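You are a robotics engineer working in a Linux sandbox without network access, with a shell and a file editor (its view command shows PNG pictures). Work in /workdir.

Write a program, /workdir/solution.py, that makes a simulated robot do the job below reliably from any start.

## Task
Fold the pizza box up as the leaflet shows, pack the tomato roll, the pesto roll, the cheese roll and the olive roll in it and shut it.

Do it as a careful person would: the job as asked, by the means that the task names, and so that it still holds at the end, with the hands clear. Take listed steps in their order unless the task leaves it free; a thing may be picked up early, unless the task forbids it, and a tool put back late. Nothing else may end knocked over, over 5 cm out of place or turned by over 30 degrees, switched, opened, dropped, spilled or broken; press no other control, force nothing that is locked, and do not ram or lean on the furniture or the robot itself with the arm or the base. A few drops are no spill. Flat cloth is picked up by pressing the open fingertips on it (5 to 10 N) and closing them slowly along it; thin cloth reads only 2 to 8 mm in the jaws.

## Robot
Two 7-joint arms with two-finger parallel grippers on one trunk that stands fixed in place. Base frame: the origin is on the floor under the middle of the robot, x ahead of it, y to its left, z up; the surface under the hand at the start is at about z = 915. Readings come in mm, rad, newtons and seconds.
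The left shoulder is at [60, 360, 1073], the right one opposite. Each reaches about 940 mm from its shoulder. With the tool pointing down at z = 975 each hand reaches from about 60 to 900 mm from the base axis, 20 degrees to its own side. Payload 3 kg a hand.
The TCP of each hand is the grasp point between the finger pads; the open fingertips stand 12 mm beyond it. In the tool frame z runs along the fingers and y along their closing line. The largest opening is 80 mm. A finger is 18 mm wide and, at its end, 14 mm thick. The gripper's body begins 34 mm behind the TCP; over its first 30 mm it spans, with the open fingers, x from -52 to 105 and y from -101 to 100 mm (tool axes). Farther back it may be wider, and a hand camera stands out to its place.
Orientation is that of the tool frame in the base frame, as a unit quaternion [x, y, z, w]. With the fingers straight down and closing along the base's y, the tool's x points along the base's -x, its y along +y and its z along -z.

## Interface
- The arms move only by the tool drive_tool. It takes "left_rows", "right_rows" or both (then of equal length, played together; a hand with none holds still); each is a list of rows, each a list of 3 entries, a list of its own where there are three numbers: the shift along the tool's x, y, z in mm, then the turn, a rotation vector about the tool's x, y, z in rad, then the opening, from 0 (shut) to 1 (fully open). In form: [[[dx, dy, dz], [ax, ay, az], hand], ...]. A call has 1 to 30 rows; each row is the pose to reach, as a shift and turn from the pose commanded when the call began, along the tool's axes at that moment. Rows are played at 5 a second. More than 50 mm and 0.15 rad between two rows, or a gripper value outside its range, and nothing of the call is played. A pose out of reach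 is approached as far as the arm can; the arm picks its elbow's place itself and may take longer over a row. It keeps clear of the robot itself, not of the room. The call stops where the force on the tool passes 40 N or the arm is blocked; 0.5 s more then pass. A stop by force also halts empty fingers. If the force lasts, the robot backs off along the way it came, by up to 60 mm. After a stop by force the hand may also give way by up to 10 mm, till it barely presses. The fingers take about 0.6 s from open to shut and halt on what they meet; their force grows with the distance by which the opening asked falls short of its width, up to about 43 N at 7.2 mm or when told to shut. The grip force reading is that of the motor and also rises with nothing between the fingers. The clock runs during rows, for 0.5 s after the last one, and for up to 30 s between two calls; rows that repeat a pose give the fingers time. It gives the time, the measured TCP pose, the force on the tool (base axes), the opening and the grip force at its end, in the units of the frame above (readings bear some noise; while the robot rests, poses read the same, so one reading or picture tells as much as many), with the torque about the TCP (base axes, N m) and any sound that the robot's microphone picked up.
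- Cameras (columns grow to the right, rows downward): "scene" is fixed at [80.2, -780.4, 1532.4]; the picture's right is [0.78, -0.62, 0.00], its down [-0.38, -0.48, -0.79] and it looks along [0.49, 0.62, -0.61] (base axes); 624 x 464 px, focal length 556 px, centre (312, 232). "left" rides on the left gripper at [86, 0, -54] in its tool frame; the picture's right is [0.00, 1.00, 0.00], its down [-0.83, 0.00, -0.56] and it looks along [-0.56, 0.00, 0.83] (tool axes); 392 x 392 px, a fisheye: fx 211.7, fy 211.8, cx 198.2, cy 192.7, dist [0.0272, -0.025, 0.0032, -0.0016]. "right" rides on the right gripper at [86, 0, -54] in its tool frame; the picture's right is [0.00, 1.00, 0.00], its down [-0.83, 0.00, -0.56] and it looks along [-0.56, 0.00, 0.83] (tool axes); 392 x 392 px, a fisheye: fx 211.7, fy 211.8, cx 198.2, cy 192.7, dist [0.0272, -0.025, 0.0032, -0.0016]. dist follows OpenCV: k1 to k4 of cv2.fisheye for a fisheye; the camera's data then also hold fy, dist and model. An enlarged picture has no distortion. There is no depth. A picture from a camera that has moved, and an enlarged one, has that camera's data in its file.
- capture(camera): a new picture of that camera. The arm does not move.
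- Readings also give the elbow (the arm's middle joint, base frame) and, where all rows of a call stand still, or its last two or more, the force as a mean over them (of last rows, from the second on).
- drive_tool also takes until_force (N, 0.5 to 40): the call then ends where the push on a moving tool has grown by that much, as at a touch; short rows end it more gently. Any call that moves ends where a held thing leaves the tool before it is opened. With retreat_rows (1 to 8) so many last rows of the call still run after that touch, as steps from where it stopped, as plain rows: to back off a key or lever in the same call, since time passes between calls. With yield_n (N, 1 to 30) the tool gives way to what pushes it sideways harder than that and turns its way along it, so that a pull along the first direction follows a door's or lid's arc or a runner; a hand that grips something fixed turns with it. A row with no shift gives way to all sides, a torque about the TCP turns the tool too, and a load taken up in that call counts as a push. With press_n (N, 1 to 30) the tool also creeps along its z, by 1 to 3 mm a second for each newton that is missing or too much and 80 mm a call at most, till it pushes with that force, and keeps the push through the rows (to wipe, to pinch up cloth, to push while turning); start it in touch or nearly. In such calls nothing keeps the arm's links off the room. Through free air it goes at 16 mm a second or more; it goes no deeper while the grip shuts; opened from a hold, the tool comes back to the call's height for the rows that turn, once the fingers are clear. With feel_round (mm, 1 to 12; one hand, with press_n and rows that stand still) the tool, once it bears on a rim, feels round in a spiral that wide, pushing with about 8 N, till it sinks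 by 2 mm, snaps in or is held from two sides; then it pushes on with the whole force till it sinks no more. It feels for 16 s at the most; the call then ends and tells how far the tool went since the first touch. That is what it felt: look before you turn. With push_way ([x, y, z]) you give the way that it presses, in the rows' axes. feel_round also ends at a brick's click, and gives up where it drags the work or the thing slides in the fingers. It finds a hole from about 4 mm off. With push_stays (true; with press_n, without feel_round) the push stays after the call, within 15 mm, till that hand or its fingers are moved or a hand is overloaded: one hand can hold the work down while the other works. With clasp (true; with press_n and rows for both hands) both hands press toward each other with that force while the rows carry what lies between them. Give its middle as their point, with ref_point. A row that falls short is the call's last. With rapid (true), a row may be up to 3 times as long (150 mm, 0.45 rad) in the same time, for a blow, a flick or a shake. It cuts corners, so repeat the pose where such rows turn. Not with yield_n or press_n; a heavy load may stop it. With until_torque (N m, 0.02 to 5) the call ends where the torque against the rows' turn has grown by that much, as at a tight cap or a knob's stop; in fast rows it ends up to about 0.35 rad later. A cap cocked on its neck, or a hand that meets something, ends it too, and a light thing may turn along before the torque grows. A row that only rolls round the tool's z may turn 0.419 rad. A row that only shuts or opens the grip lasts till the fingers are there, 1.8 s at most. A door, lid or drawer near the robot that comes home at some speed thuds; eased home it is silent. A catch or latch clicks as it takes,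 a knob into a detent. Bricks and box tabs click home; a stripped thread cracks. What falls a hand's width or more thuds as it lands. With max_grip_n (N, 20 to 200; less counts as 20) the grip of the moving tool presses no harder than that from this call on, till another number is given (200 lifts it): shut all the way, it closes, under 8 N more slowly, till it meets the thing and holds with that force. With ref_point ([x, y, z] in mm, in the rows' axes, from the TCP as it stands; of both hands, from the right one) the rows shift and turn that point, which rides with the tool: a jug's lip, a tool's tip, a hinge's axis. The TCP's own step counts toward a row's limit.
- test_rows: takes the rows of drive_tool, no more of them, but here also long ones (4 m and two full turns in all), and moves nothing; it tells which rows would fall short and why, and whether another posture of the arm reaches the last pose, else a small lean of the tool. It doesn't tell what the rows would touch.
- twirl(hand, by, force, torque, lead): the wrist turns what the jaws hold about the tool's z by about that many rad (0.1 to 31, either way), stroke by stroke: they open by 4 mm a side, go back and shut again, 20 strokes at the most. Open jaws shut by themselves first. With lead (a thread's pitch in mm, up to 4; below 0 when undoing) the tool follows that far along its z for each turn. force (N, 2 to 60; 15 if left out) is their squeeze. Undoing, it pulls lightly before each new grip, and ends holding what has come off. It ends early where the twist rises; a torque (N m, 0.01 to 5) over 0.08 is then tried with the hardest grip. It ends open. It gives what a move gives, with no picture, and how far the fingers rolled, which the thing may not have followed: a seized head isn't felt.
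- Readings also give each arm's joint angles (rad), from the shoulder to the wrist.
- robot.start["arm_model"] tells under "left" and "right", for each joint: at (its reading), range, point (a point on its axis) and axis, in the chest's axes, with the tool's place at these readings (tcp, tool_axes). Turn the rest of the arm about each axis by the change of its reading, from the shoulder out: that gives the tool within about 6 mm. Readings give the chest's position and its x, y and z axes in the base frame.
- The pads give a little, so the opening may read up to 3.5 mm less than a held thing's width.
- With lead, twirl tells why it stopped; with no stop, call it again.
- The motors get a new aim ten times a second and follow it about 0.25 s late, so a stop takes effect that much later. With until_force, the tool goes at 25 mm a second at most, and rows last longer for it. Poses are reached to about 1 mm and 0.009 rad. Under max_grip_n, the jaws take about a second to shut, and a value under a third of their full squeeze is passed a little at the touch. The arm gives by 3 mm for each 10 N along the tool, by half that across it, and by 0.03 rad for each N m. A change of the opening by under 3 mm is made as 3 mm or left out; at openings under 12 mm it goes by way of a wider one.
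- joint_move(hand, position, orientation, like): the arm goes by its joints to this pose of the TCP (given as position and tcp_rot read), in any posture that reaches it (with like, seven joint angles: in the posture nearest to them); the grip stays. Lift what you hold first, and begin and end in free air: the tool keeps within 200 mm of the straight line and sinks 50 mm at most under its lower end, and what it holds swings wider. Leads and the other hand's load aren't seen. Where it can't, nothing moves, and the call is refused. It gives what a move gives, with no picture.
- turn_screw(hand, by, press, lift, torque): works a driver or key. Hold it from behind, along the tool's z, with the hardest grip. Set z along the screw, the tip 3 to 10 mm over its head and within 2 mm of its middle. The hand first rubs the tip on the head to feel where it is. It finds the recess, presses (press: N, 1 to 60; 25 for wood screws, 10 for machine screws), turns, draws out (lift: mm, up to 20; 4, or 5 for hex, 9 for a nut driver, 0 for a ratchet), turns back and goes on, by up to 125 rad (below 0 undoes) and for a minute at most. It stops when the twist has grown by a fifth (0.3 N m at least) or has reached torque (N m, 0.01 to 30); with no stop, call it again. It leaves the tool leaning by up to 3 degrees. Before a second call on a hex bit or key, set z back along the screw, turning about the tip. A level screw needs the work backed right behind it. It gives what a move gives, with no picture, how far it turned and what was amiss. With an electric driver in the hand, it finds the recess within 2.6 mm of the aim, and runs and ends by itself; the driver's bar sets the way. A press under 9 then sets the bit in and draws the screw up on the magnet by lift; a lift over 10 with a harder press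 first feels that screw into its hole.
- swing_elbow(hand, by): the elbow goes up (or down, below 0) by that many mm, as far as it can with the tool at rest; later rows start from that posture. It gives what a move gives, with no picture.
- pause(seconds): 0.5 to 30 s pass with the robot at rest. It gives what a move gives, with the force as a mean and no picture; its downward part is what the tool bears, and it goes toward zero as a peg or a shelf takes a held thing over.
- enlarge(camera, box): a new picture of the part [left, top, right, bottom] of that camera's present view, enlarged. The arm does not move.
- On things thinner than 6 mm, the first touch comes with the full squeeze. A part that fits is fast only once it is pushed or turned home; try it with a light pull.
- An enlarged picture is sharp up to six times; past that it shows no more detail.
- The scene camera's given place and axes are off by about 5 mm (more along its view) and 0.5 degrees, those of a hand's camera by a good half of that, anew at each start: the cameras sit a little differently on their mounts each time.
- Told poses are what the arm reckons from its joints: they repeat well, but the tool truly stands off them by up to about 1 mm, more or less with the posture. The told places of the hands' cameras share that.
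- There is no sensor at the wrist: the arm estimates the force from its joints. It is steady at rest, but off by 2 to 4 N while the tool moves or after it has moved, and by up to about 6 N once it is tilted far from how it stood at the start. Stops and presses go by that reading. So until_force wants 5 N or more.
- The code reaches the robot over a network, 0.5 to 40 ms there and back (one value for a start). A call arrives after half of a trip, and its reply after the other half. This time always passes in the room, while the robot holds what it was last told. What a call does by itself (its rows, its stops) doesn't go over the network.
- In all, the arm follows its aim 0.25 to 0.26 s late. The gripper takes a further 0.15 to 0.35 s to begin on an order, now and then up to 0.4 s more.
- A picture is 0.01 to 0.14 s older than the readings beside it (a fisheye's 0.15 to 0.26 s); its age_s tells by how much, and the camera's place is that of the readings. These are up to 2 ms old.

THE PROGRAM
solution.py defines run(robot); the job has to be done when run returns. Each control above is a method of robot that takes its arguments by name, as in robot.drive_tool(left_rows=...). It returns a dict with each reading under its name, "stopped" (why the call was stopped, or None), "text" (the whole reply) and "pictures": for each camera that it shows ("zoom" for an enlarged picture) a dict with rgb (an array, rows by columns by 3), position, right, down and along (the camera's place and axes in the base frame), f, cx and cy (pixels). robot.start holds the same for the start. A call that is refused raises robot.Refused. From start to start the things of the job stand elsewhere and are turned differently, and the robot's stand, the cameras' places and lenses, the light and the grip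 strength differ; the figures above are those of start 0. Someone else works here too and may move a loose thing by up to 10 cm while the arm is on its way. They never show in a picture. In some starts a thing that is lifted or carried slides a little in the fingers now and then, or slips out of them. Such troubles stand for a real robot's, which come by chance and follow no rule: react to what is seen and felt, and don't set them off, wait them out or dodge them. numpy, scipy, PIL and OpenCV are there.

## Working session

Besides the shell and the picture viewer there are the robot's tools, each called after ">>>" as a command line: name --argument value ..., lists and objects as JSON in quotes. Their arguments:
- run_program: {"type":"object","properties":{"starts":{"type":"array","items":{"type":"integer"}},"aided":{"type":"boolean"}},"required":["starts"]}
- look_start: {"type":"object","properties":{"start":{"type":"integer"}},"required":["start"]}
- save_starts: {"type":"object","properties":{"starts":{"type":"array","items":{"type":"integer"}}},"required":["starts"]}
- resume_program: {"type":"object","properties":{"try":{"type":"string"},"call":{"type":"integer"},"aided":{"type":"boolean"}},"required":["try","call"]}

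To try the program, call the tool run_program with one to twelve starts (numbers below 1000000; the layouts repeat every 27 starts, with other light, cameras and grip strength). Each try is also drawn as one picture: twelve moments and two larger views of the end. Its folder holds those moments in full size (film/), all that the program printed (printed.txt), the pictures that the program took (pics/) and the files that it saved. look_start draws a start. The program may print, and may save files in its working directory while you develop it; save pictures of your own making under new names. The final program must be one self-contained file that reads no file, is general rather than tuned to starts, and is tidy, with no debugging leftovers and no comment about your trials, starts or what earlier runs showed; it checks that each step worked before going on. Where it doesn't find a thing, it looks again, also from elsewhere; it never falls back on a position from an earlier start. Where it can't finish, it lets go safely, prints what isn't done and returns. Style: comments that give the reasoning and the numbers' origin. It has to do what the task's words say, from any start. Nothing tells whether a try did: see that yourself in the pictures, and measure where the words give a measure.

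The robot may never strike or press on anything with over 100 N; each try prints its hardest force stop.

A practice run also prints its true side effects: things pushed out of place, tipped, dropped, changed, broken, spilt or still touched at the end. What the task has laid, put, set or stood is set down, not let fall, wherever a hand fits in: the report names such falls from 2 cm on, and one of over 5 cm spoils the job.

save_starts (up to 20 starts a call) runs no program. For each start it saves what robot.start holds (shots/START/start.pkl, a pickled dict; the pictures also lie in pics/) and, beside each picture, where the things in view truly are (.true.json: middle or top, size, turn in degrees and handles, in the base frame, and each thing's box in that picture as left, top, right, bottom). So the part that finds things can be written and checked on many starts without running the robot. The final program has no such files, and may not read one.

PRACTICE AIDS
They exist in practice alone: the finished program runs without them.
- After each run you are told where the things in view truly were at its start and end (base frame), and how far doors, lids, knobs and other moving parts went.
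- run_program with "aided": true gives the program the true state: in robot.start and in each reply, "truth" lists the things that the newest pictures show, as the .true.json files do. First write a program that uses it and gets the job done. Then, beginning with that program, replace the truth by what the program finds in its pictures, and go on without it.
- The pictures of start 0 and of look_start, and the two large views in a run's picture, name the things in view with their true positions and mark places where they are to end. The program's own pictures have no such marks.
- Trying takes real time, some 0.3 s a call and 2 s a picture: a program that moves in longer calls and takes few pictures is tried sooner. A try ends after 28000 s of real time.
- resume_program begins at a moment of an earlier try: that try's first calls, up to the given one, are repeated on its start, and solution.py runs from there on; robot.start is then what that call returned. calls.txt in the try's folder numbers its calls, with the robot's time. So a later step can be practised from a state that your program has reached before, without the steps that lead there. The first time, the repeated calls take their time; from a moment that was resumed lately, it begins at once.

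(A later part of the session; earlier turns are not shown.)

```bash
cd /workdir && cat src/d_arms* src/c_things* src/e_poses*
```

```text
# ---------------------------------------------------------------------------------- arms

BEYOND = 12.0    # the fingertips end this far beyond the TCP
FINGER = 15.0    # a fingertip's thickness, pad and backing
HALF = 9.0       # half a fingertip's width
OPEN = 80.0
SHOULDERS = {"left": np.array([60, 360, 1073]), "right": np.array([60, -360, 1073])}
CAMERA = np.array([86, 0, -54 - BEYOND])    # from the fingertips, in the tool's axes
# The wrist's centre lies 207 mm behind the TCP and 88 mm off the tool's axis (arm model).  The
# elbow is straight when it is 717 mm from the shoulder and folded shut at 200 mm.
STRETCH = (228, 700)
# The robot's words for two stops: at a touch, and where jaws that held something close further.
TOUCHED, GAVE_WAY = "as much as was asked", "held thing left the tool"
SHORT = "hand can't reach its pose"


class Pose(NamedTuple):
    """A hand's pose: the point between its fingertips' ends, its axes and its opening in mm."""
    tip: np.ndarray
    axes: np.ndarray
    gap: float

    def shifted(self, u=0.0, v=0.0, z=0.0):
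        return self._replace(tip=np.add(self.tip, [u, v, z]))

    def opened(self, gap):
        return self._replace(gap=gap)

    def turned(self, axis, degrees, about):
        rotation = turn(axis, degrees)
        return Pose(about + rotation @ np.subtract(self.tip, about), rotation @ self.axes, self.gap)


def down(heading=0.0):
    """Fingers straight down.  At heading 0 they close along v, with the camera on the u side."""
    return turn(Z, heading) @ np.diag([1.0, -1.0, -1.0])


def stretch(hand, frame, pose):
    """Distance from the shoulder to the wrist's centre."""
    along = frame.axes @ pose.axes[:, 2]
    to_shoulder = SHOULDERS[hand] - frame.to_room(pose.tip) + (207 + BEYOND) * along
    axial = to_shoulder @ along
    return np.hypot(axial, np.linalg.norm(to_shoulder - axial * along) - 88)


def strain(hand, frame, poses):
    """By how many mm the worst of these poses is too far from the shoulder, or too near."""
    reaches = [stretch(hand, frame, pose) for pose in poses]
    return max([0] + [max(STRETCH[0] - reach, reach - STRETCH[1]) for reach in reaches])


class Arms:
    """Plays lists of poses, given in some frame, as the relative rows that drive_tool takes."""

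    def __init__(self, robot):
        self.robot, self.reading = robot, robot.start
        self.aim = {hand: self.measured(hand, min(OPEN, self.width(hand))) for hand in SHOULDERS}
        self.clicks = 0    # how many the microphone has picked up

    def width(self, hand):
        return self.reading[hand + "_gripper_width"]

    def holds(self, hand):
        """Whether the fingers bear on something.  Empty, the grip force reads 0.1 N; in a light
        grip it scatters by 0.5 N, so it is read four times."""
        forces = [self.robot.pause(seconds=0.5)[hand + "_grip_force"] for _ in range(4)]
        return np.mean(forces) > 0.3

    def measured(self, hand, gap):
        axes = Rotation.from_quat(self.reading[hand + "_tcp_rot"]).as_matrix()
        return Pose(self.reading[hand + "_position"] + BEYOND * axes[:, 2], axes, gap)

    def settle(self, hand):
        """A press shifts the robot's own aim; with the hand at rest in free air that shows."""
        tip = self.measured(hand, 0).tip
        if np.linalg.norm(tip - self.aim[hand].tip) > 2:    # poses are reached to about 1 mm
            self.aim[hand] = self.aim[hand]._replace(tip=tip)

    def pose(self, hand, frame):
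        tip, axes, gap = self.aim[hand]
        return Pose(frame.from_room(tip), frame.axes.T @ axes, gap)

    def path(self, hand, frame, poses, step, swing):
        """Poses in the room, at most `step` mm and `swing` rad apart."""
        path = [self.aim[hand]]
        for pose in poses:
            start, end = path[-1], Pose(frame.to_room(pose.tip), frame.axes @ pose.axes, pose.gap)
            rotation = Rotation.from_matrix(start.axes.T @ end.axes).as_rotvec()
            rows = max(np.linalg.norm(end.tip - start.tip) / step, np.linalg.norm(rotation) / swing)
            for part in span(0, 1, 1 / max(1, rows))[1:]:
                axes = start.axes @ Rotation.from_rotvec(part * rotation).as_matrix()
                path.append(Pose(start.tip + part * (end.tip - start.tip), axes, end.gap))
        return path[1:]

    def row(self, hand, pose):
        tip, axes, _ = self.aim[hand]
        shift = pose.tip - tip - BEYOND * (pose.axes[:, 2] - axes[:, 2])
        return [(axes.T @ shift).tolist(),
                Rotation.from_matrix(axes.T @ pose.axes).as_rotvec().tolist(),
                float(np.clip(pose.gap / OPEN, 0, 1))]

    def reach(self, frame, **poses):
        """Whether the hands could go through these lists of poses together."""
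        rows = {hand + "_rows": [self.row(hand, p) for p in self.path(hand, frame, way, 4000, 4)]
                for hand, way in poses.items()}
        return "every row is in reach" in self.robot.test_rows(**rows)["text"]

    def falls_short(self, hand):
        """A pose just out of reach will do: the card and the arm give by as much."""
        aim, pose = self.aim[hand], self.measured(hand, 0)
        skew = Rotation.from_matrix(aim.axes.T @ pose.axes).magnitude()
        return np.linalg.norm(aim.tip - pose.tip) > 6 or skew > 0.06

    def move(self, frame, step=40, swing=0.13, hold=0, may_stop=None, **orders):
        """Take the `left` and `right` hands through their poses, then rest for `hold` rows.
        Other orders go to drive_tool.  Returns whether it stopped for the reason `may_stop`;
        any other stop is trouble."""
        paths = {hand: self.path(hand, frame, orders.pop(hand), step, swing)
                 for hand in SHOULDERS if hand in orders}
        length = max(map(len, paths.values())) + hold
        for first in range(0, length, 30):
            rows = range(first, min(first + 30, length))
            parts = {hand: [path[min(i, len(path) - 1)] for i in rows]
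                     for hand, path in paths.items()}
            self.reading = self.robot.drive_tool(
                **{hand + "_rows": [self.row(hand, pose) for pose in part]
                   for hand, part in parts.items()}, **orders)
            self.aim.update({hand: part[-1] for hand, part in parts.items()})
            self.clicks += self.reading["text"].count("click")
            stop = self.reading["stopped"]
            for hand in parts:
                if not stop and f"{hand} hand out of reach" in self.reading["text"]:
                    stop = self.falls_short(hand) and f"the {hand} {SHORT}"
                    self.aim[hand] = self.measured(hand, self.aim[hand].gap)
            if stop:
                self.aim = {hand: self.measured(hand, aim.gap) for hand, aim in self.aim.items()}
                if may_stop and may_stop in stop:
                    return True
                raise Trouble(stop)
        return False
def find_counter(view, around):
    """The counter's front edge near a place, as a frame on it whose u points out over the
    drop; None unless it shows along 25 cm.  Wood has little blue; floor and doors are grey."""
    cell, best = 2.0, (125, None)
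    us, vs = np.arange(-150, 420, cell), np.arange(-450, 450, cell)
    for yaw in span(172, 188, 0.5):
        line = Frame(around.x, around.y, yaw)
        rgb, seen = view.from_above(line, us, vs, 0.0)
        grey = np.clip((view.hue(rgb)[..., 1] + 0.8) / 0.5, 0, 1)
        rise = ((grey[4:] - grey[:-4]) * (seen[4:] & seen[:-4])).sum(1)
        rise = np.convolve(rise, [0.25, 0.5, 0.25], "same")
        if rise.max() > best[0]:
            best = (rise.max(), line.moved(us[rise.argmax() + 2], 0))
    return best[1]


def free_run(view, counter, start, way):
    """How far along the counter's edge, from v = start, the 23 cm behind that edge are bare
    wood: the v of the first thing in the way, or of the end of what the view shows."""
    vs = start + way * np.arange(0, 260, 4.0)
    rgb, seen = view.from_above(counter, np.arange(-230, -14, 4.0), vs, 0.0)
    foreign = (view.hue(cv2.blur(rgb, (3, 3)))[..., 1] > -0.42) & seen
    blocked = cv2.erode(foreign.astype(np.uint8), np.ones((3, 3))).any(0) | (seen.mean(0) < 0.5)
    return vs[blocked.argmax() if blocked.any() else -1] - 4 * way


# Hue of each roll's top, filling and dough together, in the order that the task lists them.
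FILLINGS = {"tomato": (-0.55, -0.80), "pesto": (-0.30, -0.88),
            "cheese": (-0.37, -1.15), "olive": (-0.39, -0.77)}
ROLL = 26.0    # a roll's radius; it is 20 mm high


class Roll(NamedTuple):
    spot: np.ndarray
    hue: np.ndarray


def find_rolls(view, frame, around, reach):
    """The rolls within `reach` of a spot (u, v), the plainest first.  Dough has nearly the colour
    of the wood, so a roll is told by its filling: a spiral of 7.7 mm pitch.  Its correlation with
    the picture's fine pattern is about 0.6 on a roll and at most 0.3 anywhere else."""
    grid = np.arange(-reach - 17, reach + 18.0)
    rgb, seen = view.from_above(frame.moved(*around), grid, grid, 23.5)    # the tops' height
    yellow = np.log(np.maximum(rgb @ np.float32([1, 1, -1]), 0) + 20)    # shows the cheese best
    pattern = cv2.GaussianBlur(yellow, (0, 0), 1.3) - cv2.GaussianBlur(yellow, (0, 0), 2)
    x, y = np.mgrid[-17:18, -17:18]
    disc, phase = np.hypot(x, y) < 17, 2 * np.pi * np.hypot(x, y) / 7.7 - np.arctan2(y, x)

    def mean(image, weight=1):
        return cv2.filter2D(np.float32(image), -1, np.float32(weight * disc / disc.sum()))

    match = np.hypot(mean(pattern, np.cos(phase)), mean(pattern, np.sin(phase)))
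    hue, rolls = view.hue(mean(rgb)), []
    odd = np.min([np.linalg.norm(hue - known, axis=-1) for known in FILLINGS.values()], axis=0)
    match *= (odd < 0.25) * (mean(seen) > 0.99) / np.sqrt(np.abs(mean(pattern ** 2)) + 1e-5)
    while match.max() > 0.36:
        i, j = np.unravel_index(match.argmax(), match.shape)
        rolls.append(Roll(np.add(around, [grid[i], grid[j]]), hue[i, j]))
        match[np.hypot(*np.meshgrid(grid - grid[i], grid - grid[j], indexing="ij")) < 44] = 0
    return rolls
# ----------------------------------------------------------------------- poses at the box

NEAR_CREASE = np.array([SIDE, 0, MID])
FAR_CREASE = np.array([-SIDE, 0, MID])
FRONT_CREASE = np.array([0, -END, MID])
BACK_CREASE = np.array([0, END, MID])
BALANCE = 60.0    # v of the flat blank's centre of weight


def side_grip(hand, angle, v, slant, gap, depth=24):
    """The near side, which stands at `angle`, held by its faces `depth` mm from its crease.
    The slant, in the side's own plane, keeps the wrist away from the other hand."""
    u, z = NEAR_CREASE[::2] + depth * ray(angle)
    heading = -90 if hand == "left" else 90
    return Pose([u, v, z], turn(Y, 90 - angle) @ turn(X, slant) @ down(heading), gap)


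def lifted(grip, angle, side_angle):
    """A grip on the flat near side, with the base raised about the far crease."""
    return grip.turned(-Y, side_angle - angle, NEAR_CREASE).turned(-Y, angle, FAR_CREASE)


def far_side_push(angle):
    """Shut fingers behind the far side: first under its edge, from upright on at its face."""
    out, z = NEAR_CREASE[::2] + (47.5 if angle < 90 else 36) * ray(angle) + MID * ray(angle - 90)
    return Pose([-out - HALF, -15, z - 11 * (angle < 90)], down(180), 0)


def ear_axes(s, t, angle):
    """The outer face's normal and the direction of an ear on an upright side."""
    cos, sin = ray(angle)
    return np.array([s * cos, t * sin, 0]), np.array([-s * sin, t * cos, 0])


def far_ear_push(t, angle, side_angle, off=0):
    """One pad of the open hand on a far ear, low down: pushed high up, the ear would lever the
    side over and jam its own corner on the floor.  The hand turns with it up to 90 degrees."""
    height, heading = 8 + 7 * ray(min(angle, 90))[1], min(angle, 90)
    normal, along = ear_axes(FAR, t, angle)
    root = np.array([-SIDE - height / np.tan(np.radians(side_angle)), t * EAR, height])
    pad = root + 36 * along + (MID + HALF * ray(angle - heading)[1] + off) * normal
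    closing = ear_axes(FAR, t, heading)[0]
    lean = turn(np.cross(Z, closing), 9 * (1 - heading / 90))
    return Pose(pad - OPEN / 2 * lean @ closing, lean @ down(90 - t * heading), OPEN)


def near_ear_push(t, angle, side_angle, off=0):
    """The same for a near ear, by the shut fingers' edge, which leaves the other hand room."""
    heading = min(angle, 100)
    normal, along = ear_axes(NEAR, t, angle)
    root = np.array([SIDE + 30 / np.tan(np.radians(side_angle)), t * EAR,
                     12 + 7 * ray(min(angle, 90))[1]])
    tip = root + 38 * along + (MID + ray(angle - heading) @ [HALF, 18] + off) * normal
    return Pose(tip, down(t * heading) @ turn(Y, -9), 0)


def frontward(angle):
    """(v, z) direction of a panel that has been folded up from the front by `angle`."""
    return ray(angle) * [-1, 1]


def inner_wall_point(bend, distance):
    """(v, z) on the inner wall's outer face, with the front wall upright and the two creases
    above it bent by `bend` together."""
    return (FRONT_CREASE[1:] + WALL * frontward(90) + WALL_TOP * frontward(90 + bend / 2)
            + distance * frontward(90 + bend) + MID * frontward(bend))


FRONT_U = 30.0    # the left hand works the front wall this far off its middle, to spare reach


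def front_finger(point, gap, behind):
    """The left hand upright, with the point `behind` the pad of its lid-side finger at (v, z)."""
    return Pose([FRONT_U, point[0] - gap / 2 - behind, point[1]], down(), gap)


def front_grip(gap, z=20):
    """Astride the finished front wall, which is 9 mm thick."""
    return Pose([FRONT_U, -88.5, z], down(), gap)


def hook(out, crease, inner, outer):
    """The open hand astride a crease of the lid that lies `crease` mm along the way `out`.
    `inner` is where the back corner of one fingertip is, on the lid, and `outer` where the pad's
    corner of the other is, both as (out from the crease, z).  The pads stand proud of the
    fingers, so that the outer one's upper ledge can take an edge along."""
    inner, outer = np.array(inner, float), np.array(outer, float)
    across = unit(outer - inner)
    gap = np.linalg.norm(outer - inner) - FINGER
    distance, z = outer - across * gap / 2
    middle, heading = (240 * Y, -90) if out[0] else (0 * Y, 0)    # of a wing's straight part
    roll = turn(np.cross(out, Z), np.degrees(np.arctan2(across[1], across[0])))
    return Pose(middle + out * (crease + distance) + z * Z, roll @ down(heading), min(OPEN, gap))


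def hook_on(name, inner, outer):
    return hook(*PANELS[name][1:3], inner, outer)


def hook_stroke(name, part):
    """The hook on its way from under a flat panel (part 0) to where that is at 156 degrees (6)."""
    outer = [(25, 4), (16.5, 10), (6.5, 16), (-3.5, 22), (-13.5, 24), (-21.5, 20), (-25.5, 16)]
    return hook_on(name, (-67.5, 4), [np.interp(part, range(7), c) for c in zip(*outer)])


def hook_approach(name, angle):
    """The hook's way down, on which its inner finger takes the lid along from that angle."""
    end = hook_on(name, (-47, 39), (43, 8))
    radius = np.linalg.norm((end.tip - BACK_CREASE)[1:])
    way = [Pose(np.r_[end.tip[0], BACK_CREASE[1:] + radius * ray(a + 8)],
                turn(X, min(15, a / 2)) @ end.axes, OPEN) for a in span(angle, 15, 10)]
    return [way[0].shifted(z=45), *way, end]


def hook_reach(name, angle):
    way = hook_approach(name, angle)
    return [way[0], way[-1], hook_stroke(name, 0), hook_stroke(name, 5)]


def lid_end_hook(angle):
    """The outer pad's ledge under the flap's end, with the back wall and lid raised by `angle`."""
    across = ray(np.interp(angle, [0, 20, 45, 97], [-19, 0, 0, -42]))
    edge = (BACK_CREASE[1:] + np.interp(angle, [45, 97], [248, 240]) * ray(angle)
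            + MID * ray(angle - 90))
    outer = edge - np.interp(angle, [55, 80], [18, 0]) * across[::-1] * [-1, 1]
    return hook(Y, 0, outer - (OPEN + FINGER) * across, outer)


def edges_on(point, lean):
    """Both open fingertips side by side, with their lid-side edges (for a lean to the front)
    or their front edges (for a negative one) at (v, z)."""
    return Pose(np.r_[0, point] - np.sign(lean) * HALF * np.r_[0, ray(lean)],
                turn(X, lean) @ down(90), OPEN)


def behind_lid(angle):
    """Fingertips behind the lid's end, where it rises at `angle` in line with the back wall."""
    return edges_on(BACK_CREASE[1:] + (WALL + LID) * ray(angle) + MID * ray(angle - 90)
                    - 18 * ray(max(angle, 60)), -30)


def on_lid(wall_angle, slope, distance):
    """(v, z) on the lid's outer face; `slope` is 0 for a shut lid and 90 for an upright one."""
    return (BACK_CREASE[1:] + WALL * ray(wall_angle) + distance * frontward(slope)
            + MID * frontward(slope + 90))


def in_file(point, lean=30, behind=0):
    """The open fingers one behind the other, leaning back, with the point `behind` the front
    finger's pad at (v, z)."""
    return Pose(np.r_[0, point + (OPEN / 2 + behind) * ray(-lean)], turn(X, -lean) @ down(), OPEN)


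def lid_pinch(slope):
    """The front finger on the lid, with the other's pad behind the back wall."""
    return in_file(np.array([END + MID, 32.4]) + OPEN * frontward(13 + slope), 13 + slope)


def front_stop():
    """The left fingertips against the front wall, so that the box can't slide off."""
    return edges_on((-END - MID, 46), 60)


def ear_pinch(s, u, v, gap, z=12):
    """The fingers astride a back ear and its side, leaning away from the other wrist."""
    return Pose([s * u, v, z], down(90 - 17.5 * s) @ turn(Y, -10), gap)


# A roll on each of these leaves 14 mm to the next and 25 mm to the walls: room for fingers
# that stand on the box's diagonal.
PLACES = 33.0 * np.array([(FAR, BACK), (NEAR, BACK), (FAR, FRONT), (NEAR, FRONT)])
ROLL_OPEN, ROLL_HEIGHT = 66, 12    # the fingertips are then 2 mm above the tin's rim


def over_roll(spot, heading=0, lean=0):
    """The fingers astride a roll, leaning to the camera's side."""
    height = ROLL_HEIGHT + (HALF - 3) * ray(lean)[1]    # the fingertips have 3 mm chamfers
    return Pose(np.r_[spot, height], down(heading) @ turn(Y, -lean), ROLL_OPEN)


def over_place(place):
    return over_roll(place, -45 * np.sign(place[0] * place[1])).shifted(z=-1)


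def finger_room(spot, heading, others):
    """mm from the open fingers astride a roll to the nearest other roll or wall of the box."""
    points = np.array([spot + s * (ROLL_OPEN / 2 + depth) * ray(heading + 90) + side * ray(heading)
                       for s in (1, -1) for depth in span(0, FINGER, 5) for side in (-HALF, HALF)])
    to_walls = np.abs(np.abs(points).max(1) - SIDE - 1.5) - 4.5
    return min([to_walls.min()] + [np.linalg.norm(points - o, axis=1).min() - ROLL for o in others])


def is_packed(spot):
    """Whether a roll lies within the walls and leaves the other three places free."""
    return np.all(np.abs(spot) >= ROLL) and np.all(np.abs(spot) < SIDE - ROLL + 8)
```

```bash
cd /workdir && cat src/a_model* src/b_vision*
```

```text
"""Fold a pizza box up from its flat blank, pack four rolls in it and shut it.

Folded card springs back to a little over half of the angle it was bent to, so every
panel is bent well past its final angle.  One hand holds the box while the other folds.

All poses are written in the box's frame, in mm and degrees: the origin is on the counter
under the middle of the base, u points to the side nearer the robot, v points to the lid
(the robot's right) and z points up.  The hand cameras tell where that frame is.
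"""
from contextlib import suppress
from functools import partial
from typing import NamedTuple

import cv2
import numpy as np
from scipy.optimize import least_squares, linear_sum_assignment
from scipy.spatial.transform import Rotation


class Trouble(Exception):
    """A step has not worked; the text tells what was seen or felt."""


# ------------------------------------------------------------------------------ geometry

TABLE = 915.0    # height of the counter, from the task
X, Y, Z = np.eye(3)


def turn(axis, degrees):
    return Rotation.from_rotvec(np.radians(degrees) * np.asarray(axis, float)).as_matrix()


def ray(degrees):
    """Unit vector of a plane, at an angle to its first axis."""
    return np.array([np.cos(np.radians(degrees)), np.sin(np.radians(degrees))])


def unit(vectors):
    return vectors / np.maximum(np.linalg.norm(vectors, axis=-1, keepdims=True), 1e-9)


def wrap(degrees):
    return (degrees + 180) % 360 - 180


def span(first, last, step):
    """Even steps of at most `step` from first to last, both included."""
    return np.linspace(first, last, int(np.ceil(abs(last - first) / step - 1e-9)) + 1)


class Frame(NamedTuple):
    """A place and a heading on the counter, in the robot's base frame."""
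    x: float
    y: float
    yaw: float

    @property
    def axes(self):
        return turn(Z, self.yaw)

    def to_room(self, points):
        return np.asarray(points, float) @ self.axes.T + [self.x, self.y, TABLE]

    def from_room(self, points):
        return (np.asarray(points, float) - [self.x, self.y, TABLE]) @ self.axes

    def moved(self, u, v, yaw=0.0):
        return Frame(*self.to_room([u, v, 0])[:2], self.yaw + yaw)


# ------------------------------------------------------------------------------- the box
# Sizes are those of the die-cut blank, measured in rectified pictures to about 0.5 mm.

MID = 1.5        # half the card's thickness: the creases hinge at this height
SIDE = 86.5      # u of the side creases
END = 91.5       # v of the back crease, -v of the front crease
EAR = 88.0       # v of the ears' creases
WALL = 48.0      # from crease to crease up the front and back walls
WALL_TOP = 7.0   # the strip between the front wall and the inner wall
INNER = 47.5     # the inner wall, with its tabs
LID = 173.0      # from the lid's crease to the flap's
WING = 81.5      # u of the wings' creases
FLAP = 39.0      # depth of the flap and the wings
LID_ROOT = END + WALL
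LID_END = LID_ROOT + LID
NEAR, FAR, BACK, FRONT = 1, -1, 1, -1    # signs of u and v


def cut_panels():
    """name: (parent, way out from the crease, the crease's distance that way, outline)."""
    def strip(*half):
        return [*half, *[(-u, v) for u, v in half[::-1]]]

    top, inner, foot = -LID_ROOT - np.cumsum([0, WALL_TOP, INNER])
    panels = {
        "base": (None, X, 0, strip((SIDE, -END), (SIDE, END))),
        "front": ("base", -Y, END, strip((87, -END), (87, top))),
        "top": ("front", -Y, -top, strip((84, top), (84, inner))),
        "inner": ("top", -Y, -inner, strip((82.5, inner), (80, foot + 2.5), (64, foot + 2.5),
                                           (61, foot), (32, foot), (29, foot + 2.5))),
        "back": ("base", Y, END, strip((86, END), (86, LID_ROOT))),
        "lid": ("back", Y, LID_ROOT, strip((WING, LID_ROOT), (WING, LID_END))),
        "flap": ("lid", Y, LID_END, strip((77, LID_END), (65, LID_END + FLAP))),
    }
    wing = [(145, 0), (147, 9), (153, 17), (162, 24), (175, 32), (190, 39), (290, 39), (305, 0)]
    for s in NEAR, FAR:
        side = [(SIDE, -EAR), (134, -EAR), (134, EAR), (SIDE, EAR)]
        panels["side", s] = ("base", s * X, SIDE, [(s * u, v) for u, v in side])
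        panels["wing", s] = ("lid", s * X, WING, [(s * (WING + h), v) for v, h in wing])
        for t, end in (BACK, 142), (FRONT, 146):
            ear = [(89, EAR), (89, end), (122.5, end), (132.5, end - 20), (132.5, EAR)]
            panels["ear", s, t] = (("side", s), t * Y, EAR, [(s * u, t * v) for u, v in ear])
    return panels


PANELS = cut_panels()


def rim_of(outline, pitch=6.0):
    """Points round an outline in the card's middle plane, with the outline's direction."""
    corners = np.c_[outline, np.full(len(outline), MID)]
    points, along = [], []
    for a, b in zip(corners, np.roll(corners, -1, 0)):
        count = max(1, round(np.linalg.norm(b - a) / pitch))
        points += [a + (b - a) * (i + 0.5) / count for i in range(count)]
        along += [unit(b - a)] * count
    return np.array(points), np.array(along)


RIMS = {name: rim_of(panel[3]) for name, panel in PANELS.items()}


def folded(angles):
    """Turn and shift that take each panel from the flat blank to these crease angles."""
    places = {None: (np.eye(3), np.zeros(3))}
    for name, (parent, out, distance, _) in PANELS.items():
        axes, shift = places[parent]
        fold, hinge = turn(np.cross(out, Z), angles.get(name, 0)), out * distance + MID * Z
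        places[name] = (axes @ fold, shift + axes @ (hinge - fold @ hinge))
    del places[None]
    return places


def rim_points(angles):
    """All rim points of the folded box, the rims' directions and the panels' normals."""
    parts = [(RIMS[name][0] @ axes.T + shift, RIMS[name][1] @ axes.T,
              np.tile(axes[:, 2], (len(RIMS[name][0]), 1)))
             for name, (axes, shift) in folded(angles).items()]
    return [np.vstack(column) for column in zip(*parts)]


# -------------------------------------------------------------------------------- vision
# Hue is (log G/R, log B/G), counted from that of the gripper's white body, which is in every
# hand picture.  It hardly changes with the light: card reads (-0.3, -0.52) and the wooden counter
# (-0.5, -1.05).  Only in deep shade, where card is lit by other card, its hue is deeper.

CARD_HUE, SHADE_HUE, HUE_SPREAD = (-0.30, -0.52), (-0.10, -0.18), (0.14, 0.16)
MOUNT_ERROR = np.array([3, 3, 5, 0.3, 0.3, 0.3])    # mm and degrees, from the task


class Camera(NamedTuple):
    white: np.ndarray    # the colour that it gives the gripper's body in the start's free light
    mount: np.ndarray    # shift and turn by which it sits off its told place, in its own axes

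    @classmethod
    def of(cls, picture):
        return cls(np.median(picture["rgb"][365:385, 170:230].reshape(-1, 3), axis=0), np.zeros(6))


class View:
    """A picture of a hand camera."""

    def __init__(self, picture, camera):
        self.lens, (self.white, self.mount) = picture, camera
        self.rgb = picture["rgb"].astype(np.float32)
        self.told_axes = np.column_stack([picture[k] for k in ("right", "down", "along")])

    def place(self, mount=None):
        mount = self.mount if mount is None else mount
        return (self.lens["position"] + self.told_axes @ mount[:3],
                self.told_axes @ turn(mount[3:], 1))

    def project(self, points, mount=None):
        position, axes = self.place(mount)
        seen = (points - position) @ axes
        off_axis = np.minimum(np.arctan2(np.hypot(seen[..., 0], seen[..., 1]), seen[..., 2]), 1.6)
        radius = off_axis * np.polyval([*self.lens["dist"][::-1], 1], off_axis ** 2)
        return (unit(seen[..., :2]) * radius[..., None] * [self.lens["f"], self.lens["fy"]]
                + [self.lens["cx"], self.lens["cy"]])

    def shows(self, pixels):
        """Whether pixels are inside the lens's circle and above the fingers."""
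        x, y = pixels[..., 0], pixels[..., 1]
        inside = np.hypot(x - self.lens["cx"], y - self.lens["cy"]) < 212
        return inside & (x > 6) & (x < 385) & (y > 6) & (y < 243)

    def colour(self, pixels):
        grid = pixels.reshape(len(pixels), -1, 2).astype(np.float32)
        return cv2.remap(self.rgb, grid, None, cv2.INTER_LINEAR).reshape(*pixels.shape[:-1], 3)

    def hue(self, rgb):
        return np.diff(np.log(rgb + 2) - np.log(self.white + 2), axis=-1)

    def cardness(self, rgb):
        shade = np.interp(rgb[..., :1] / self.white[0], [0.2, 0.35], [1, 0])
        off = (self.hue(rgb) - CARD_HUE - shade * SHADE_HUE) / HUE_SPREAD
        return np.exp(-0.5 * (off ** 2).sum(-1))

    def from_above(self, frame, us, vs, z):
        """The level plane at height z, resampled on a grid: colours, and where it is seen."""
        grid = np.stack([*np.meshgrid(us, vs, indexing="ij"), np.full((len(us), len(vs)), z)], -1)
        pixels = self.project(frame.to_room(grid))
        return self.colour(pixels), self.shows(pixels)


def shadow_of(pixels, shape):
    """Mask of what the box covers, from its rim points' pixels."""
    mask = np.zeros(shape, np.uint8)
    ends = np.cumsum([len(rim[0]) for rim in RIMS.values()])[:-1]
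    for outline in np.split(np.round(pixels * 8).astype(np.int32), ends):
        cv2.fillPoly(mask, [outline], 1, shift=3)
    return mask


class Contour:
    """The box's outer contour as a view should show it, matched to the edges it does show."""

    def __init__(self, view, frame, angles, search):
        points, along, normal = rim_points(angles)
        pixels = view.project(frame.to_room(points))
        tangent = unit(view.project(frame.to_room(points + along)) - pixels)
        out = tangent[:, ::-1] * [1, -1]
        mask = shadow_of(pixels, view.rgb.shape[:2])

        def covered(where):
            x, y = np.clip(np.round(where).astype(int), 0, len(mask) - 1).T
            return mask[y, x].astype(int)

        outward = covered(pixels - 3 * out) - covered(pixels + 3 * out)
        self.index = np.flatnonzero((outward != 0) & view.shows(pixels))
        self.view, self.out = view, (out * outward[:, None])[self.index]
        # Of the card's two faces, the one that stands farther out makes the contour.
        bulge = (view.project(frame.to_room(points + normal)) - pixels)[self.index]
        self.face = MID * np.sign((bulge * self.out).sum(1))[:, None]
        self.edge = self.pixels(frame, points, normal)
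        self.clear = np.zeros(len(self.index), bool)
        if len(self.index):
            self.match(tangent[self.index], search)

    def pixels(self, frame, points, normal, mount=None):
        on_face = points[self.index] + self.face * normal[self.index]
        return self.view.project(frame.to_room(on_face), mount)

    def match(self, tangent, search):
        """Across the contour, take the steepest change that has card inside and none outside."""
        steps = np.arange(-search - 3, search + 3.1, 0.5)
        lines = self.edge[:, None] + steps[:, None] * self.out[:, None]
        rgb = np.mean([self.view.colour(lines + k * tangent[:, None]) for k in span(-2, 2, 1)], 0)
        card = self.view.cardness((rgb[:, :-2] + rgb[:, 1:-1] + rgb[:, 2:]) / 3)
        contrast = np.clip(card[:, :-10] - card[:, 10:], 0, 1)
        slope = np.linalg.norm(np.sqrt(rgb[:, 7:-5]) - np.sqrt(rgb[:, 5:-7]), axis=-1)
        score = contrast * slope
        best = np.clip(score.argmax(1), 1, score.shape[1] - 2)
        rows = np.arange(len(best))[:, None]
        near = best[:, None] + [-1, 0, 1]
        weight = score[rows, near] ** 2 + 1e-9
        self.edge = self.edge + self.out * ((steps[6:-6][near] * weight).sum(1)
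                                            / weight.sum(1))[:, None]
        self.clear = contrast[rows[:, 0], best] > 0.3

    def misses(self, frame, points, normal, mount=None):
        """Pixels by which the model stands off the clear edges."""
        off = self.pixels(frame, points, normal, mount) - self.edge
        return (off * self.out).sum(1)[self.clear]


class Fit(NamedTuple):
    frame: Frame
    angles: dict
    mount: np.ndarray
    share: float    # how much of the expected contour was found in its place
    doubt: float    # mm by which the base's corners might be off, for a pixel of noise


def fit_box(views, frame, angles, free=(), calibrate=False, searches=(12, 6, 3, 3)):
    """Fit the box's place to its contour in some views of one camera; with it the angles of
    the `free` creases, and the camera's mount if the views allow to `calibrate`.  Edges are
    sought so many pixels either side of the contour, round by round."""
    def unpack(p):
        bent = {**angles, **dict(zip(free, p[3:]))}
        return Frame(*p[:3]), bent, p[-6:] if calibrate else views[0].mount

    def misses(p, contours):
        place, bent, mount = unpack(p)
        points, _, normal = rim_points(bent)
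        return np.concatenate([c.misses(place, points, normal, mount) for c in contours])

    def cost(p, contours):
        return np.r_[misses(p, contours), (p - start) / leeway]

    # The leeway only keeps what the views don't show from drifting.
    start = np.r_[frame, [angles.get(name, 0) for name in free], np.zeros(6 * calibrate)]
    leeway = np.r_[20, 20, 10, np.full(len(free), 4), MOUNT_ERROR[:6 * calibrate]]
    p = start
    for search in searches:
        place, bent, mount = unpack(p)
        contours = [Contour(View(v.lens, (v.white, mount)), place, bent, search) for v in views]
        result = least_squares(cost, p, args=(contours,), loss="cauchy", f_scale=search / 4,
                               bounds=(start - 5 * leeway, start + 5 * leeway),
                               x_scale=leeway, max_nfev=8)
        p = result.x
    found = np.sum(np.abs(misses(p, contours)) < 1.5)
    spread = np.diag(np.linalg.inv(result.jac.T @ result.jac + np.diag(leeway ** -2.0)))
    doubt = np.sqrt(spread[:3] @ [1, 1, np.radians(END) ** 2])
    return Fit(*unpack(p), found / max(1, sum(len(c.index) for c in contours)), doubt)


def match_box(view, frame, angles, unsure):
    """The best fit from a guess.  A wide search for edges makes up for a poor guess, but can be
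    led off by shadows, so a narrow one is tried too.  The `unsure` creases are tried as expected,
    at the angles that `unsure` gives for a failed fold, and as gauged.  Till the camera is
    calibrated, its mount is fitted as well."""
    def best(frame, *shapes):
        return max((fit_box([view], frame, shape, unsure, not view.mount.any(), searches)
                    for shape in shapes for searches in ((4, 3, 3), (12, 6, 3, 3))),
                   key=lambda fit: fit.share)

    if not unsure:
        return best(frame, angles)
    fit = best(frame, angles, {**angles, **unsure})
    gauged = dict(fit.angles)
    for name in [*unsure] * min(2, len(unsure)):    # one panel may hide another
        gauged[name] = gauge_crease(view, fit.frame, gauged, name)
    return max(fit, best(fit.frame, gauged), key=lambda fit: fit.share)


def search_box(view, frame, angles, reach, yaws):
    """Coarse place of the box within `reach` of a guess: where its shape, laid on the counter
    as this view would see it, has card just inside its border and none just outside."""
    cell, half = 4.0, 400
    grid = np.arange(-half - reach, half + reach + 1, cell)
    rgb, seen = view.from_above(frame, grid, grid, 2 * MID)
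    card = cv2.medianBlur(view.cardness(rgb).astype(np.float32), 3)
    evidence = ((card - 0.4) * seen).astype(np.float32)
    eye = frame.from_room(view.place()[0])
    best = (-np.inf, frame)
    for yaw in yaws:
        points = rim_points(angles)[0] @ turn(Z, yaw).T
        flat = eye + (points - eye) * ((eye[2] - 2 * MID) / np.maximum(eye[2] - points[:, 2:], 20))
        size = int(2 * half / cell) + 1
        mask = shadow_of((flat[:, 1::-1] + half) / cell, (size, size)).astype(np.float32)
        score = cv2.matchTemplate(evidence, mask - cv2.blur(mask, (11, 11)), cv2.TM_CCORR)
        _, peak, _, (column, row) = cv2.minMaxLoc(score)
        if peak > best[0]:
            best = (peak, frame.moved(row * cell - reach, column * cell - reach, yaw))
    return best[1]


def gauge_crease(view, frame, angles, name):
    """The angle of one crease at which the box's shape covers the most card and the least else.
    Of angles that do about equally well, as when the panel stands in front of other card, it is
    the one nearest to that expected."""
    pixels = np.stack(np.meshgrid(*map(np.arange, view.rgb.shape[1::-1])), -1)
    card = view.cardness(cv2.blur(view.rgb, (3, 3)))
    evidence = np.minimum(card / 0.35 - 1, 1) * view.shows(pixels)
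    candidates = span(0, 117, 3)
    shapes = [view.project(frame.to_room(rim_points({**angles, name: a})[0])) for a in candidates]
    scores = np.array([(evidence * shadow_of(shape, evidence.shape)).sum() for shape in shapes])
    return min(candidates[scores > scores.max() - 40], key=lambda a: abs(a - angles[name]))


def gauge_ear(view, frame, angles, name):
    """An ear is seen edge on, and in front of other card.  What shows its angle is the line along
    which the flutes in its cut upper edge come and go, every 6 mm."""
    _, s, t = name
    grey = np.log(view.rgb[..., 1] + 10)
    edge = np.array([[s * 132.5, t * v, MID] for v in span(94, 121, 1)])

    def ripple(angle):
        axes, shift = folded({**angles, name: angle})[name]
        pixels = view.project(frame.to_room(edge @ axes.T + shift))
        line = cv2.remap(grey, pixels[None].astype(np.float32), None, cv2.INTER_LINEAR)[0]
        return np.median(np.abs(line[6:] + line[:-6] - 2 * line[3:-3]))

    return max(span(-8, 104, 2), key=ripple)
```

```bash
cd /workdir && ls runs | tail -12 && cat dev/l.sh && bash dev/l.sh 059_start6 m 200 | head -50
```

```text
055_start7
056_start7
057_start1
058_start1
059_start1
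059_start6
059_start7
059_start8
060_start8
061_start8
062_start8
063_start8
#!/bin/bash
# l.sh RUNDIR [m] : log without moves (m: with moves)
if [ "$2" = m ]; then cat runs/$1/log.txt; else grep -vE '^    m' runs/$1/log.txt; fi | sed -E "s/\.( |\])/\1/g; s/  +/ /g; s/\[ /[/g; s/ \]/]/g; s/true-est/Δ/; s/ tilt 0//" | cut -c1-${3:-200}
== find the blank call 0 t 0
 m1 survey:919 t1 R [79.5 0.4 215.1] e [-0.5 0.4 0.1] F [-0 0.2 -0.1] w 80.1 g 0.0 
 #1 fit ok [537.6 -224 175.8] share 1.00 doubt 3.6 | 
 m2 look:863 t4 R [-14.9 45 213.4] e [-0.2 0.1 -0.6] F [-0.1 0.2 -1.1] w 80.1 g 0.1 
 #3 fit ok [536.4 -225 175.8] share 1.00 doubt 3.5 Δ u 2.6 v -1.8 yaw 0.2 | 
 m4 look:863 t8 R [-15.1 85 213.9] e [-0.1 -0.3 -0.1] F [-0 -0.8 -0.2] w 80.1 g 0.1 
 #5 fit ok [539.3 -220.7 175.6] share 0.99 doubt 3.6 Δ u 5.2 v 2.7 yaw 0.4 | 
 m6 look:863 t12 R [3.8 130.2 214.2] e [-0.2 0.2 0.2] F [-0.1 -0.2 -0.7] w 80.1 g 0.1 
 #7 fit ok [534.8 -225.5 175.8] share 0.99 doubt 3.6 Δ u 1.0 v -2.5 yaw 0.2 | 
 calib right [2.9 -0.7 -2.3 0.1 -0.1 0.2] share 0.99 Δ u 1.9 v 0.7 yaw 0.5
 m8 look:863 t14 R [43.9 60.3 203.9] e [-0.1 0.3 -0.1] F [2 -0 -1] w 80.1 g 0.0 
 m10 look:863 t16 R [134.3 60 203.7] e [0.3 0 -0.3] F [-0.2 0.1 -0.3] w 80.1 g 0.1 
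== draw the blank to the counter's edge call 11 t 16
 m12 look:863 t19 R [-16.4 120.2 203.7] e [-0.4 0.2 -0.3] F [0.3 0.6 -0.6] w 80.1 g 0.0 
 #13 fit ok [536.3 -222.7 175.5] share 0.97 doubt 0.4 Δ u 2.2 v 0.5 yaw 0.5 | 
 m14 drag_blank:948 t22 R [-37.2 17.2 10.8] e [0 0.1 -0.2] F [0.7 -0.3 -1.6] w 80.1 g 0.1 
 m15 drag_blank:949 t23 R [-37.6 17.2 4.3] e [-0.4 0.1 0.3] F [0 0 -0.9] w 80.1 g 0.0 
 m16 drag_blank:950 t25 R [-37.8 17.1 3.4] e [-0.6 -0 -0.6] F [3.7 1.4 9.8] w 79.8 g 0.2 
 m17 drag_blank:951 t28 R [87.3 25.9 3.5] e [-61.6 -5.7 -0.5] F [0.3 -0.6 -0.4] w 80.1 g 0.1 STOP stopped in row 15 (right hand): the force on the tool passed its limit at 40 N (the readings are from 
!! draw the blank to the counter's edge: stopped in row 15 (right hand): the force on the tool passed its limit at 40 N (the readings are from after the stop); the commanded pose is now the measured o
 m18 withdraw:1552 t29 R [87.2 25.9 3.5] e [-0.1 -0 0] F [0.2 -0.3 -0.9] w 80.1 g 0.1 
 m19 withdraw:1552 t30 R [87.5 26 53.8] e [-0.1 0.1 0.3] F [-0.5 0.9 -1.4] w 80.1 g 0.0 
 m20 withdraw:1552 t32 R [87.8 26.9 215.1] e [0.2 1 0.1] F [-0.5 -0.2 -1.7] w 80.1 g 0.1 
 m21 rest:859 t35 R [70.7 400.3 264.4] e [0.7 0.3 0.4] F [-0.9 -0.9 -1] w 80.1 g 0.0 
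 m22 withdraw:1552 t36 L [-9.8 -469.5 264.5] e [-0.1 -0 0] F [-0.9 -0.2 -0.5] w 80.1 g 0.0 
 m23 withdraw:1552 t37 L [-9.8 -469.5 264.5] e [-0.1 -0 0] F [-0.7 0 -0.6] w 80.1 g 0.1 
 m24 withdraw:1552 t37 L [-9.8 -469.5 264.5] e [-0.1 -0 0] F [-0.8 -0.1 -0.4] w 80.1 g 0.1 
 m25 rest:859 t39 L [122.3 -500 263.7] e [-0.7 0 -0.3] F [-0.5 1.1 0.5] w 80.1 g 0.1 
 m26 look:863 t42 R [-25.8 20.1 214.1] e [0.2 0.1 0.1] F [0.4 0.7 -0.5] w 80.1 g 0.1 
 #27 fit ok [438.4 -219.8 177.4] share 0.99 doubt 0.5 Δ u 2.3 v 1.3 yaw 0.6 | 
 m28 look:863 t44 R [-15 120.2 203.3] e [1 0.2 -0.7] F [0.3 0.1 -2.1] w 80.1 g 0.1 
 #29 fit ok [438.2 -220.9 177.4] share 0.99 doubt 0.4 Δ u 2.2 v 0.2 yaw 0.6 | 
 m30 drag_blank:948 t47 R [-19.4 20.2 11] e [0.4 0.2 0] F [0.5 -0.3 -0.7] w 80.1 g 0.1 
 m31 drag_blank:949 t48 R [-19.3 20.1 3.9] e [0.5 0.1 -0.1] F [0.3 0.1 -0.8] w 80.1 g 0.0 
 m32 drag_blank:950 t50 R [-19.5 20.3 3.2] e [0.3 0.3 -0.8] F [3.2 1.4 9.6] w 80.1 g 0.0 
 m33 drag_blank:951 t52 R [77.4 19.7 3.4] e [-1.9 -0.5 -0.6] F [-4.4 0.3 9.8] w 79.8 g 0.1 
 m34 drag_blank:952 t53 R [79.5 20.1 48.4] e [0.3 -0 -5.6] F [-0.4 -0 -1.4] w 80.1 g 0.0 
 m35 look:863 t55 R [-15.1 120.4 198.5] e [0.9 0.4 -5.5] F [0.4 -0.7 -0.4] w 80.1 g 0.0 
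 #36 fit ok [373.2 -216.8 177.9] share 0.99 doubt 0.4 Δ u 2.2 v 0.3 yaw 0.1 | 
 m37 drag_blank:948 t58 R [-3.3 19.5 11] e [-1 -0.2 0] F [-0.4 0.3 -0.8] w 80.1 g 0.0 
 m38 drag_blank:949 t59 R [-3.6 19.5 4.3] e [-1.2 -0.2 0.3] F [-0.8 0.3 -0.8] w 80.1 g 0.1 
 m39 drag_blank:950 t61 R [-3.7 19.4 3.3] e [-1.4 -0.3 -0.7] F [2.1 2.1 10.1] w 80.1 g 0.1 
 m40 drag_blank:951 t62 R [5.2 19.9 3.4] e [-4 -1.4 -0.6] F [-5.7 0.4 8.9] w 80.1 g 0.2 
 m41 drag_blank:952 t63 R [8.9 20.7 48.2] e [-0.4 -0.5 -5.8] F [-1.2 0.2 -1.6] w 80.1 g 0.1 
 m42 look:863 t64 R [-16.3 120 198.5] e [-0.3 -0 -5.5] F [-0.9 0.9 -0.7] w 80.1 g 0.0 
 #43 fit ok [364.7 -217.2 178.2] share 0.97 doubt 0.4 Δ u 1.7 v -0.2 yaw -0.2 | 
== measure the free counter call 43 t 64
 m44 look:863 t68 R [-56.2 350.3 203.8] e [-0.2 0.3 -0.2] F [0.5 0.3 -0.3] w 80.1 g 0.1 
 m46 look:863 t71 L [-13.1 -112.4 183.8] e [0 -0.1 -0.2] F [0.8 -0.7 0.4] w 80.1 g 0.1 
 #47 fit ok [364.3 -215.3 178.5] share 0.97 doubt 3.7 Δ u 1.3 v 1.7 yaw -0.5 | 
```

```bash
cd /workdir && cat dev/dbg.py; cat dev/mk.py
```

```text
# ===== development harness (not part of the program) =====
import pickle, base64, traceback
np.set_printoptions(precision=1, suppress=True, linewidth=200)
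_log = open('log.txt', 'w')
def L(*a):
    _log.write(' '.join(str(x) for x in a) + '\n'); _log.flush()
def _tn(name):
    if isinstance(name, str):
        return 'pizza box ' + {'front': 'front wall', 'top': 'wall top', 'inner': 'inner wall', 'back': 'back wall', 'lid': 'lid', 'flap': 'lid flap'}[name]
    side = 'right' if name[1] == 1 else 'left'
    return f'pizza box {side} ' + ('side' if name[0] == 'side' else 'lid wing' if name[0] == 'wing' else ('back' if name[2] == 1 else 'front') + ' ear')
class Spy:
    def __init__(s, r, n=0):
        s.r = r; s.n = n; s.start = r.start; s.Refused = r.Refused; s.T = {}; s.t = r.start.get('t', 0)
    def __getattr__(s, k):
        def call(**a):
            s.n += 1
            r = getattr(s.r, k)(**a)
            s.t = r.get('t', s.t); s.last = r
            if r.get('truth') and r.get('pictures'): s.T = {t['name']: t for t in r['truth']}
            return r
        return call
    def angles(s):
        sh = lambda n: n[10:].replace('right ', 'N').replace('left ', 'F').replace('lid ', '').replace('front ear', 'fe').replace('back ear', 'be').replace(' wall', '').replace('wall ', '')
        return ' '.join(f"{sh(n)}={t['now']:.0f}" for n, t in sorted(s.T.items()) if 'now' in t and n.startswith('pizza') and abs(t['now']) > .5)
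def _err(job, fr=None):
    b = job.robot.T.get('pizza box'); fr = fr or job.box
    if not b: return ''
    d = fr.from_room([*b['centre'][:2], TABLE])
    return f"true-est u {d[0]:.1f} v {d[1]:.1f} yaw {wrap(b['yaw'] - fr.yaw):.1f} tilt {b['tilt']}"
def _wrap(cls, name, after):
    f = getattr(cls, name)
    def g(s, *a, **k):
        r = f(s, *a, **k); after(s, r, *a, **k); return r
    setattr(cls, name, g)
_fits = []
_fit_box = fit_box
def fit_box(*a, **k):
    f = _fit_box(*a, **k); _fits.append(f); return f
_jfit = Job.fit
def _fit(s, view, anywhere=False):
    _fits.clear(); free = list(s.unsure); other = dict(s.unsure); before = (tuple(s.box), dict(s.angles)); r = _jfit(s, view, anywhere)
    f = next((f for f in _fits if f.frame is s.box), None) or max(_fits, key=lambda f: f.share)
    pickle.dump(dict(lens=dict(view.lens), white=view.white, mount=view.mount.copy(), frame=tuple(f.frame), angles=dict(f.angles), free=free, other=other, before=before, T=s.robot.T), open(f'v{s.robot.n}.pkl', 'wb'))
    sh = lambda k: k if isinstance(k, str) else k[0] + ''.join('+' if x > 0 else '-' for x in k[1:])
    L(f"  #{s.robot.n} fit {'ok' if r else 'BAD'} {np.array(f.frame)} share {f.share:.2f} doubt {f.doubt:.1f}", *[f"{sh(k)}:{(s.angles if r else f.angles)[k]:.0f}/{s.robot.T.get(_tn(k), {}).get('now', '')}" for k in free], _err(s, f.frame), '|', s.robot.angles())
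    return r
Job.fit = _fit
_wrap(Job, 'calibrate', lambda s, r, h, v: L('  calib', h, s.cameras[h].mount, f'share {_fits[-1].share:.2f}', _err(s)))
_wrap(Job, 'measure_room', lambda s, r: L('  room', *[s.counter.to_room([0, s.room[w], 0])[1].round() for w in (FRONT, BACK)], 'counter', np.array(s.counter)))
_wrap(Job, 'slide', lambda s, r, *a, **k: L('  at', np.array(s.box), 'depth', -s.counter.from_room([s.box.x, s.box.y, TABLE])[0].round()))
_wrap(Job, 'count_packed', lambda s, r: L('  packed', np.array(s.packed).tolist(), 'astray', np.array(s.astray).tolist()))
_wrap(Job, 'loose_rolls', lambda s, r: L('  loose', np.round(r).tolist(), 'true', [s.box.from_room(s.robot.T[k + ' roll']['centre']).round().tolist() for k in FILLINGS if k + ' roll' in s.robot.T]))
_wrap(Arms, 'reach', lambda s, r, *a, **k: r or L('  reach no:', s.robot.last['text'][:200].replace('\n', ' ')))
_print = print
def print(*a):
    L('!!', *a); _print(' '.join(map(str, a))[:170])
_mv = Arms.move
def _move(s, frame, **k):
    hs = [h for h in SHOULDERS if h in k]; aim = {h: k[h][-1] for h in hs}
    who = [f for f in traceback.extract_stack() if f.name not in ('move', '_move')][-1]
    try: return _mv(s, frame, **k)
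    finally:
        r = s.reading; o = []
        for h in hs:
            m = frame.from_room(s.measured(h, 0).tip)
            o.append(f"{h[0].upper()} {m} e {m - aim[h].tip} F {frame.axes.T @ r[h + '_ft_force']} w {r[h + '_gripper_width']} g {r[h + '_grip_force']}")
        x = [l for l in r['text'].split('\n') if l.startswith('heard') or 'reach' in l]
        L(f"    {'M' if x else 'm'}{s.robot.n} {who.name}:{who.lineno} t{r['t']:.0f}", *o, ('STOP ' + r['stopped'][:110]) if r['stopped'] else '', x or '')
        if TRACE and who.name in TRACE:
            s.robot.capture(camera='scene'); L('      >', s.robot.angles())
Arms.move = _move
TRACE = (); RESUME = None; UNTIL = None; SCENE = False
_att = Job.attempt; _steps = Job.steps; _init = Job.__init__; _sf = open('states.txt', 'w')
class _Until(Exception): pass
def _attempt(job, title, action, check):
    st = {k: (tuple(v) if isinstance(v, Frame) else v) for k, v in job.__dict__.items() if k in ('box', 'counter', 'angles', 'unsure', 'room', 'holder', 'packed', 'astray')}
    st['cameras'] = {h: tuple(c) for h, c in job.cameras.items()}
    st['aim'] = {h: tuple(p) for h, p in job.arms.aim.items()}; st['clicks'] = job.arms.clicks
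    st['start'] = {k: v for k, v in job.robot.start.items() if k.endswith(('_position', '_tcp_rot', 'angles'))}
    _sf.write(repr((job.robot.n, title, base64.b64encode(pickle.dumps(st)).decode())) + '\n'); _sf.flush()
    if UNTIL and UNTIL in title: raise _Until
    L(f'== {title} call {job.robot.n} t {job.robot.t:.0f}')
    _att(job, title, action, check)
    if SCENE: job.robot.capture(camera='scene'); L('  end', job.robot.angles(), _err(job))
def _jsteps(job):
    st = _steps(job)
    return st[[s[0] for s in st].index(RESUME[1]):] if RESUME else st
def _jinit(job, robot):
    _init(job, robot)
    if RESUME:
        st = pickle.loads(base64.b64decode(RESUME[2])); robot.start.update(st.pop('start'))
        job.arms.reading = robot.last; job.arms.aim = {h: Pose(*p) for h, p in st.pop('aim').items()}; job.arms.clicks = st.pop('clicks')
        job.__dict__.update(st); job.unsure = {k: job.angles[k] for k in job.unsure}; job.cameras = {h: Camera(*c) for h, c in job.cameras.items()}; job.box = Frame(*job.box); job.counter = job.counter and Frame(*job.counter)
Job.attempt = _attempt; Job.steps = _jsteps; Job.__init__ = _jinit
_run = run
def run(robot):
    spy = Spy(robot, RESUME[0] if RESUME else 0)
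    if RESUME:
        spy.start = dict(spy.pause(seconds=0.5)); spy.start['pictures'] = {h: {'rgb': np.zeros((392, 392, 3))} for h in SHOULDERS}
    try: _run(spy)
    except _Until: pass
    except Exception as e:
        print('CRASH', repr(e)[:120], [f'{f.name}:{f.lineno}' for f in traceback.extract_tb(e.__traceback__)][-4:]); L(traceback.format_exc())
    spy.capture(camera='scene'); L('  end t', spy.t, spy.angles())
# mk.py [clean] [from=RUNDIR:step] [until=step] [trace=a,b] : build solution.py
import sys,ast
s=''.join(open(f'/workdir/src/{f}.py').read().rstrip('\n')+'\n\n\n' for f in('a_model','b_vision','c_things','d_arms','e_poses','f_job')).rstrip('\n')+'\n'
if 'clean' not in sys.argv:
    s+=open('/workdir/dev/dbg.py').read()
    for a in sys.argv[1:]:
        k,v=a.split('=')
        if k=='from':
            d,st=v.replace('+',' ').split(':'); r=[x for x in map(ast.literal_eval,open(f'/workdir/runs/{d}/states.txt')) if st in x[1]][0]; s+=f'RESUME={r!r}\n'; print('resume',d,'call',r[0])
        if k=='until': s+=f'UNTIL={v.replace(chr(43),chr(32))!r}\n'
        if k=='trace': s+=f'TRACE={tuple(v.split(","))!r}\n'
        if k=='extra': s+=open(f'/workdir/dev/{v}.py').read()
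        if k=='scene': s+=f'SCENE={v}\n'
open('/workdir/solution.py','w').write(s); compile(s,'solution.py','exec')
```

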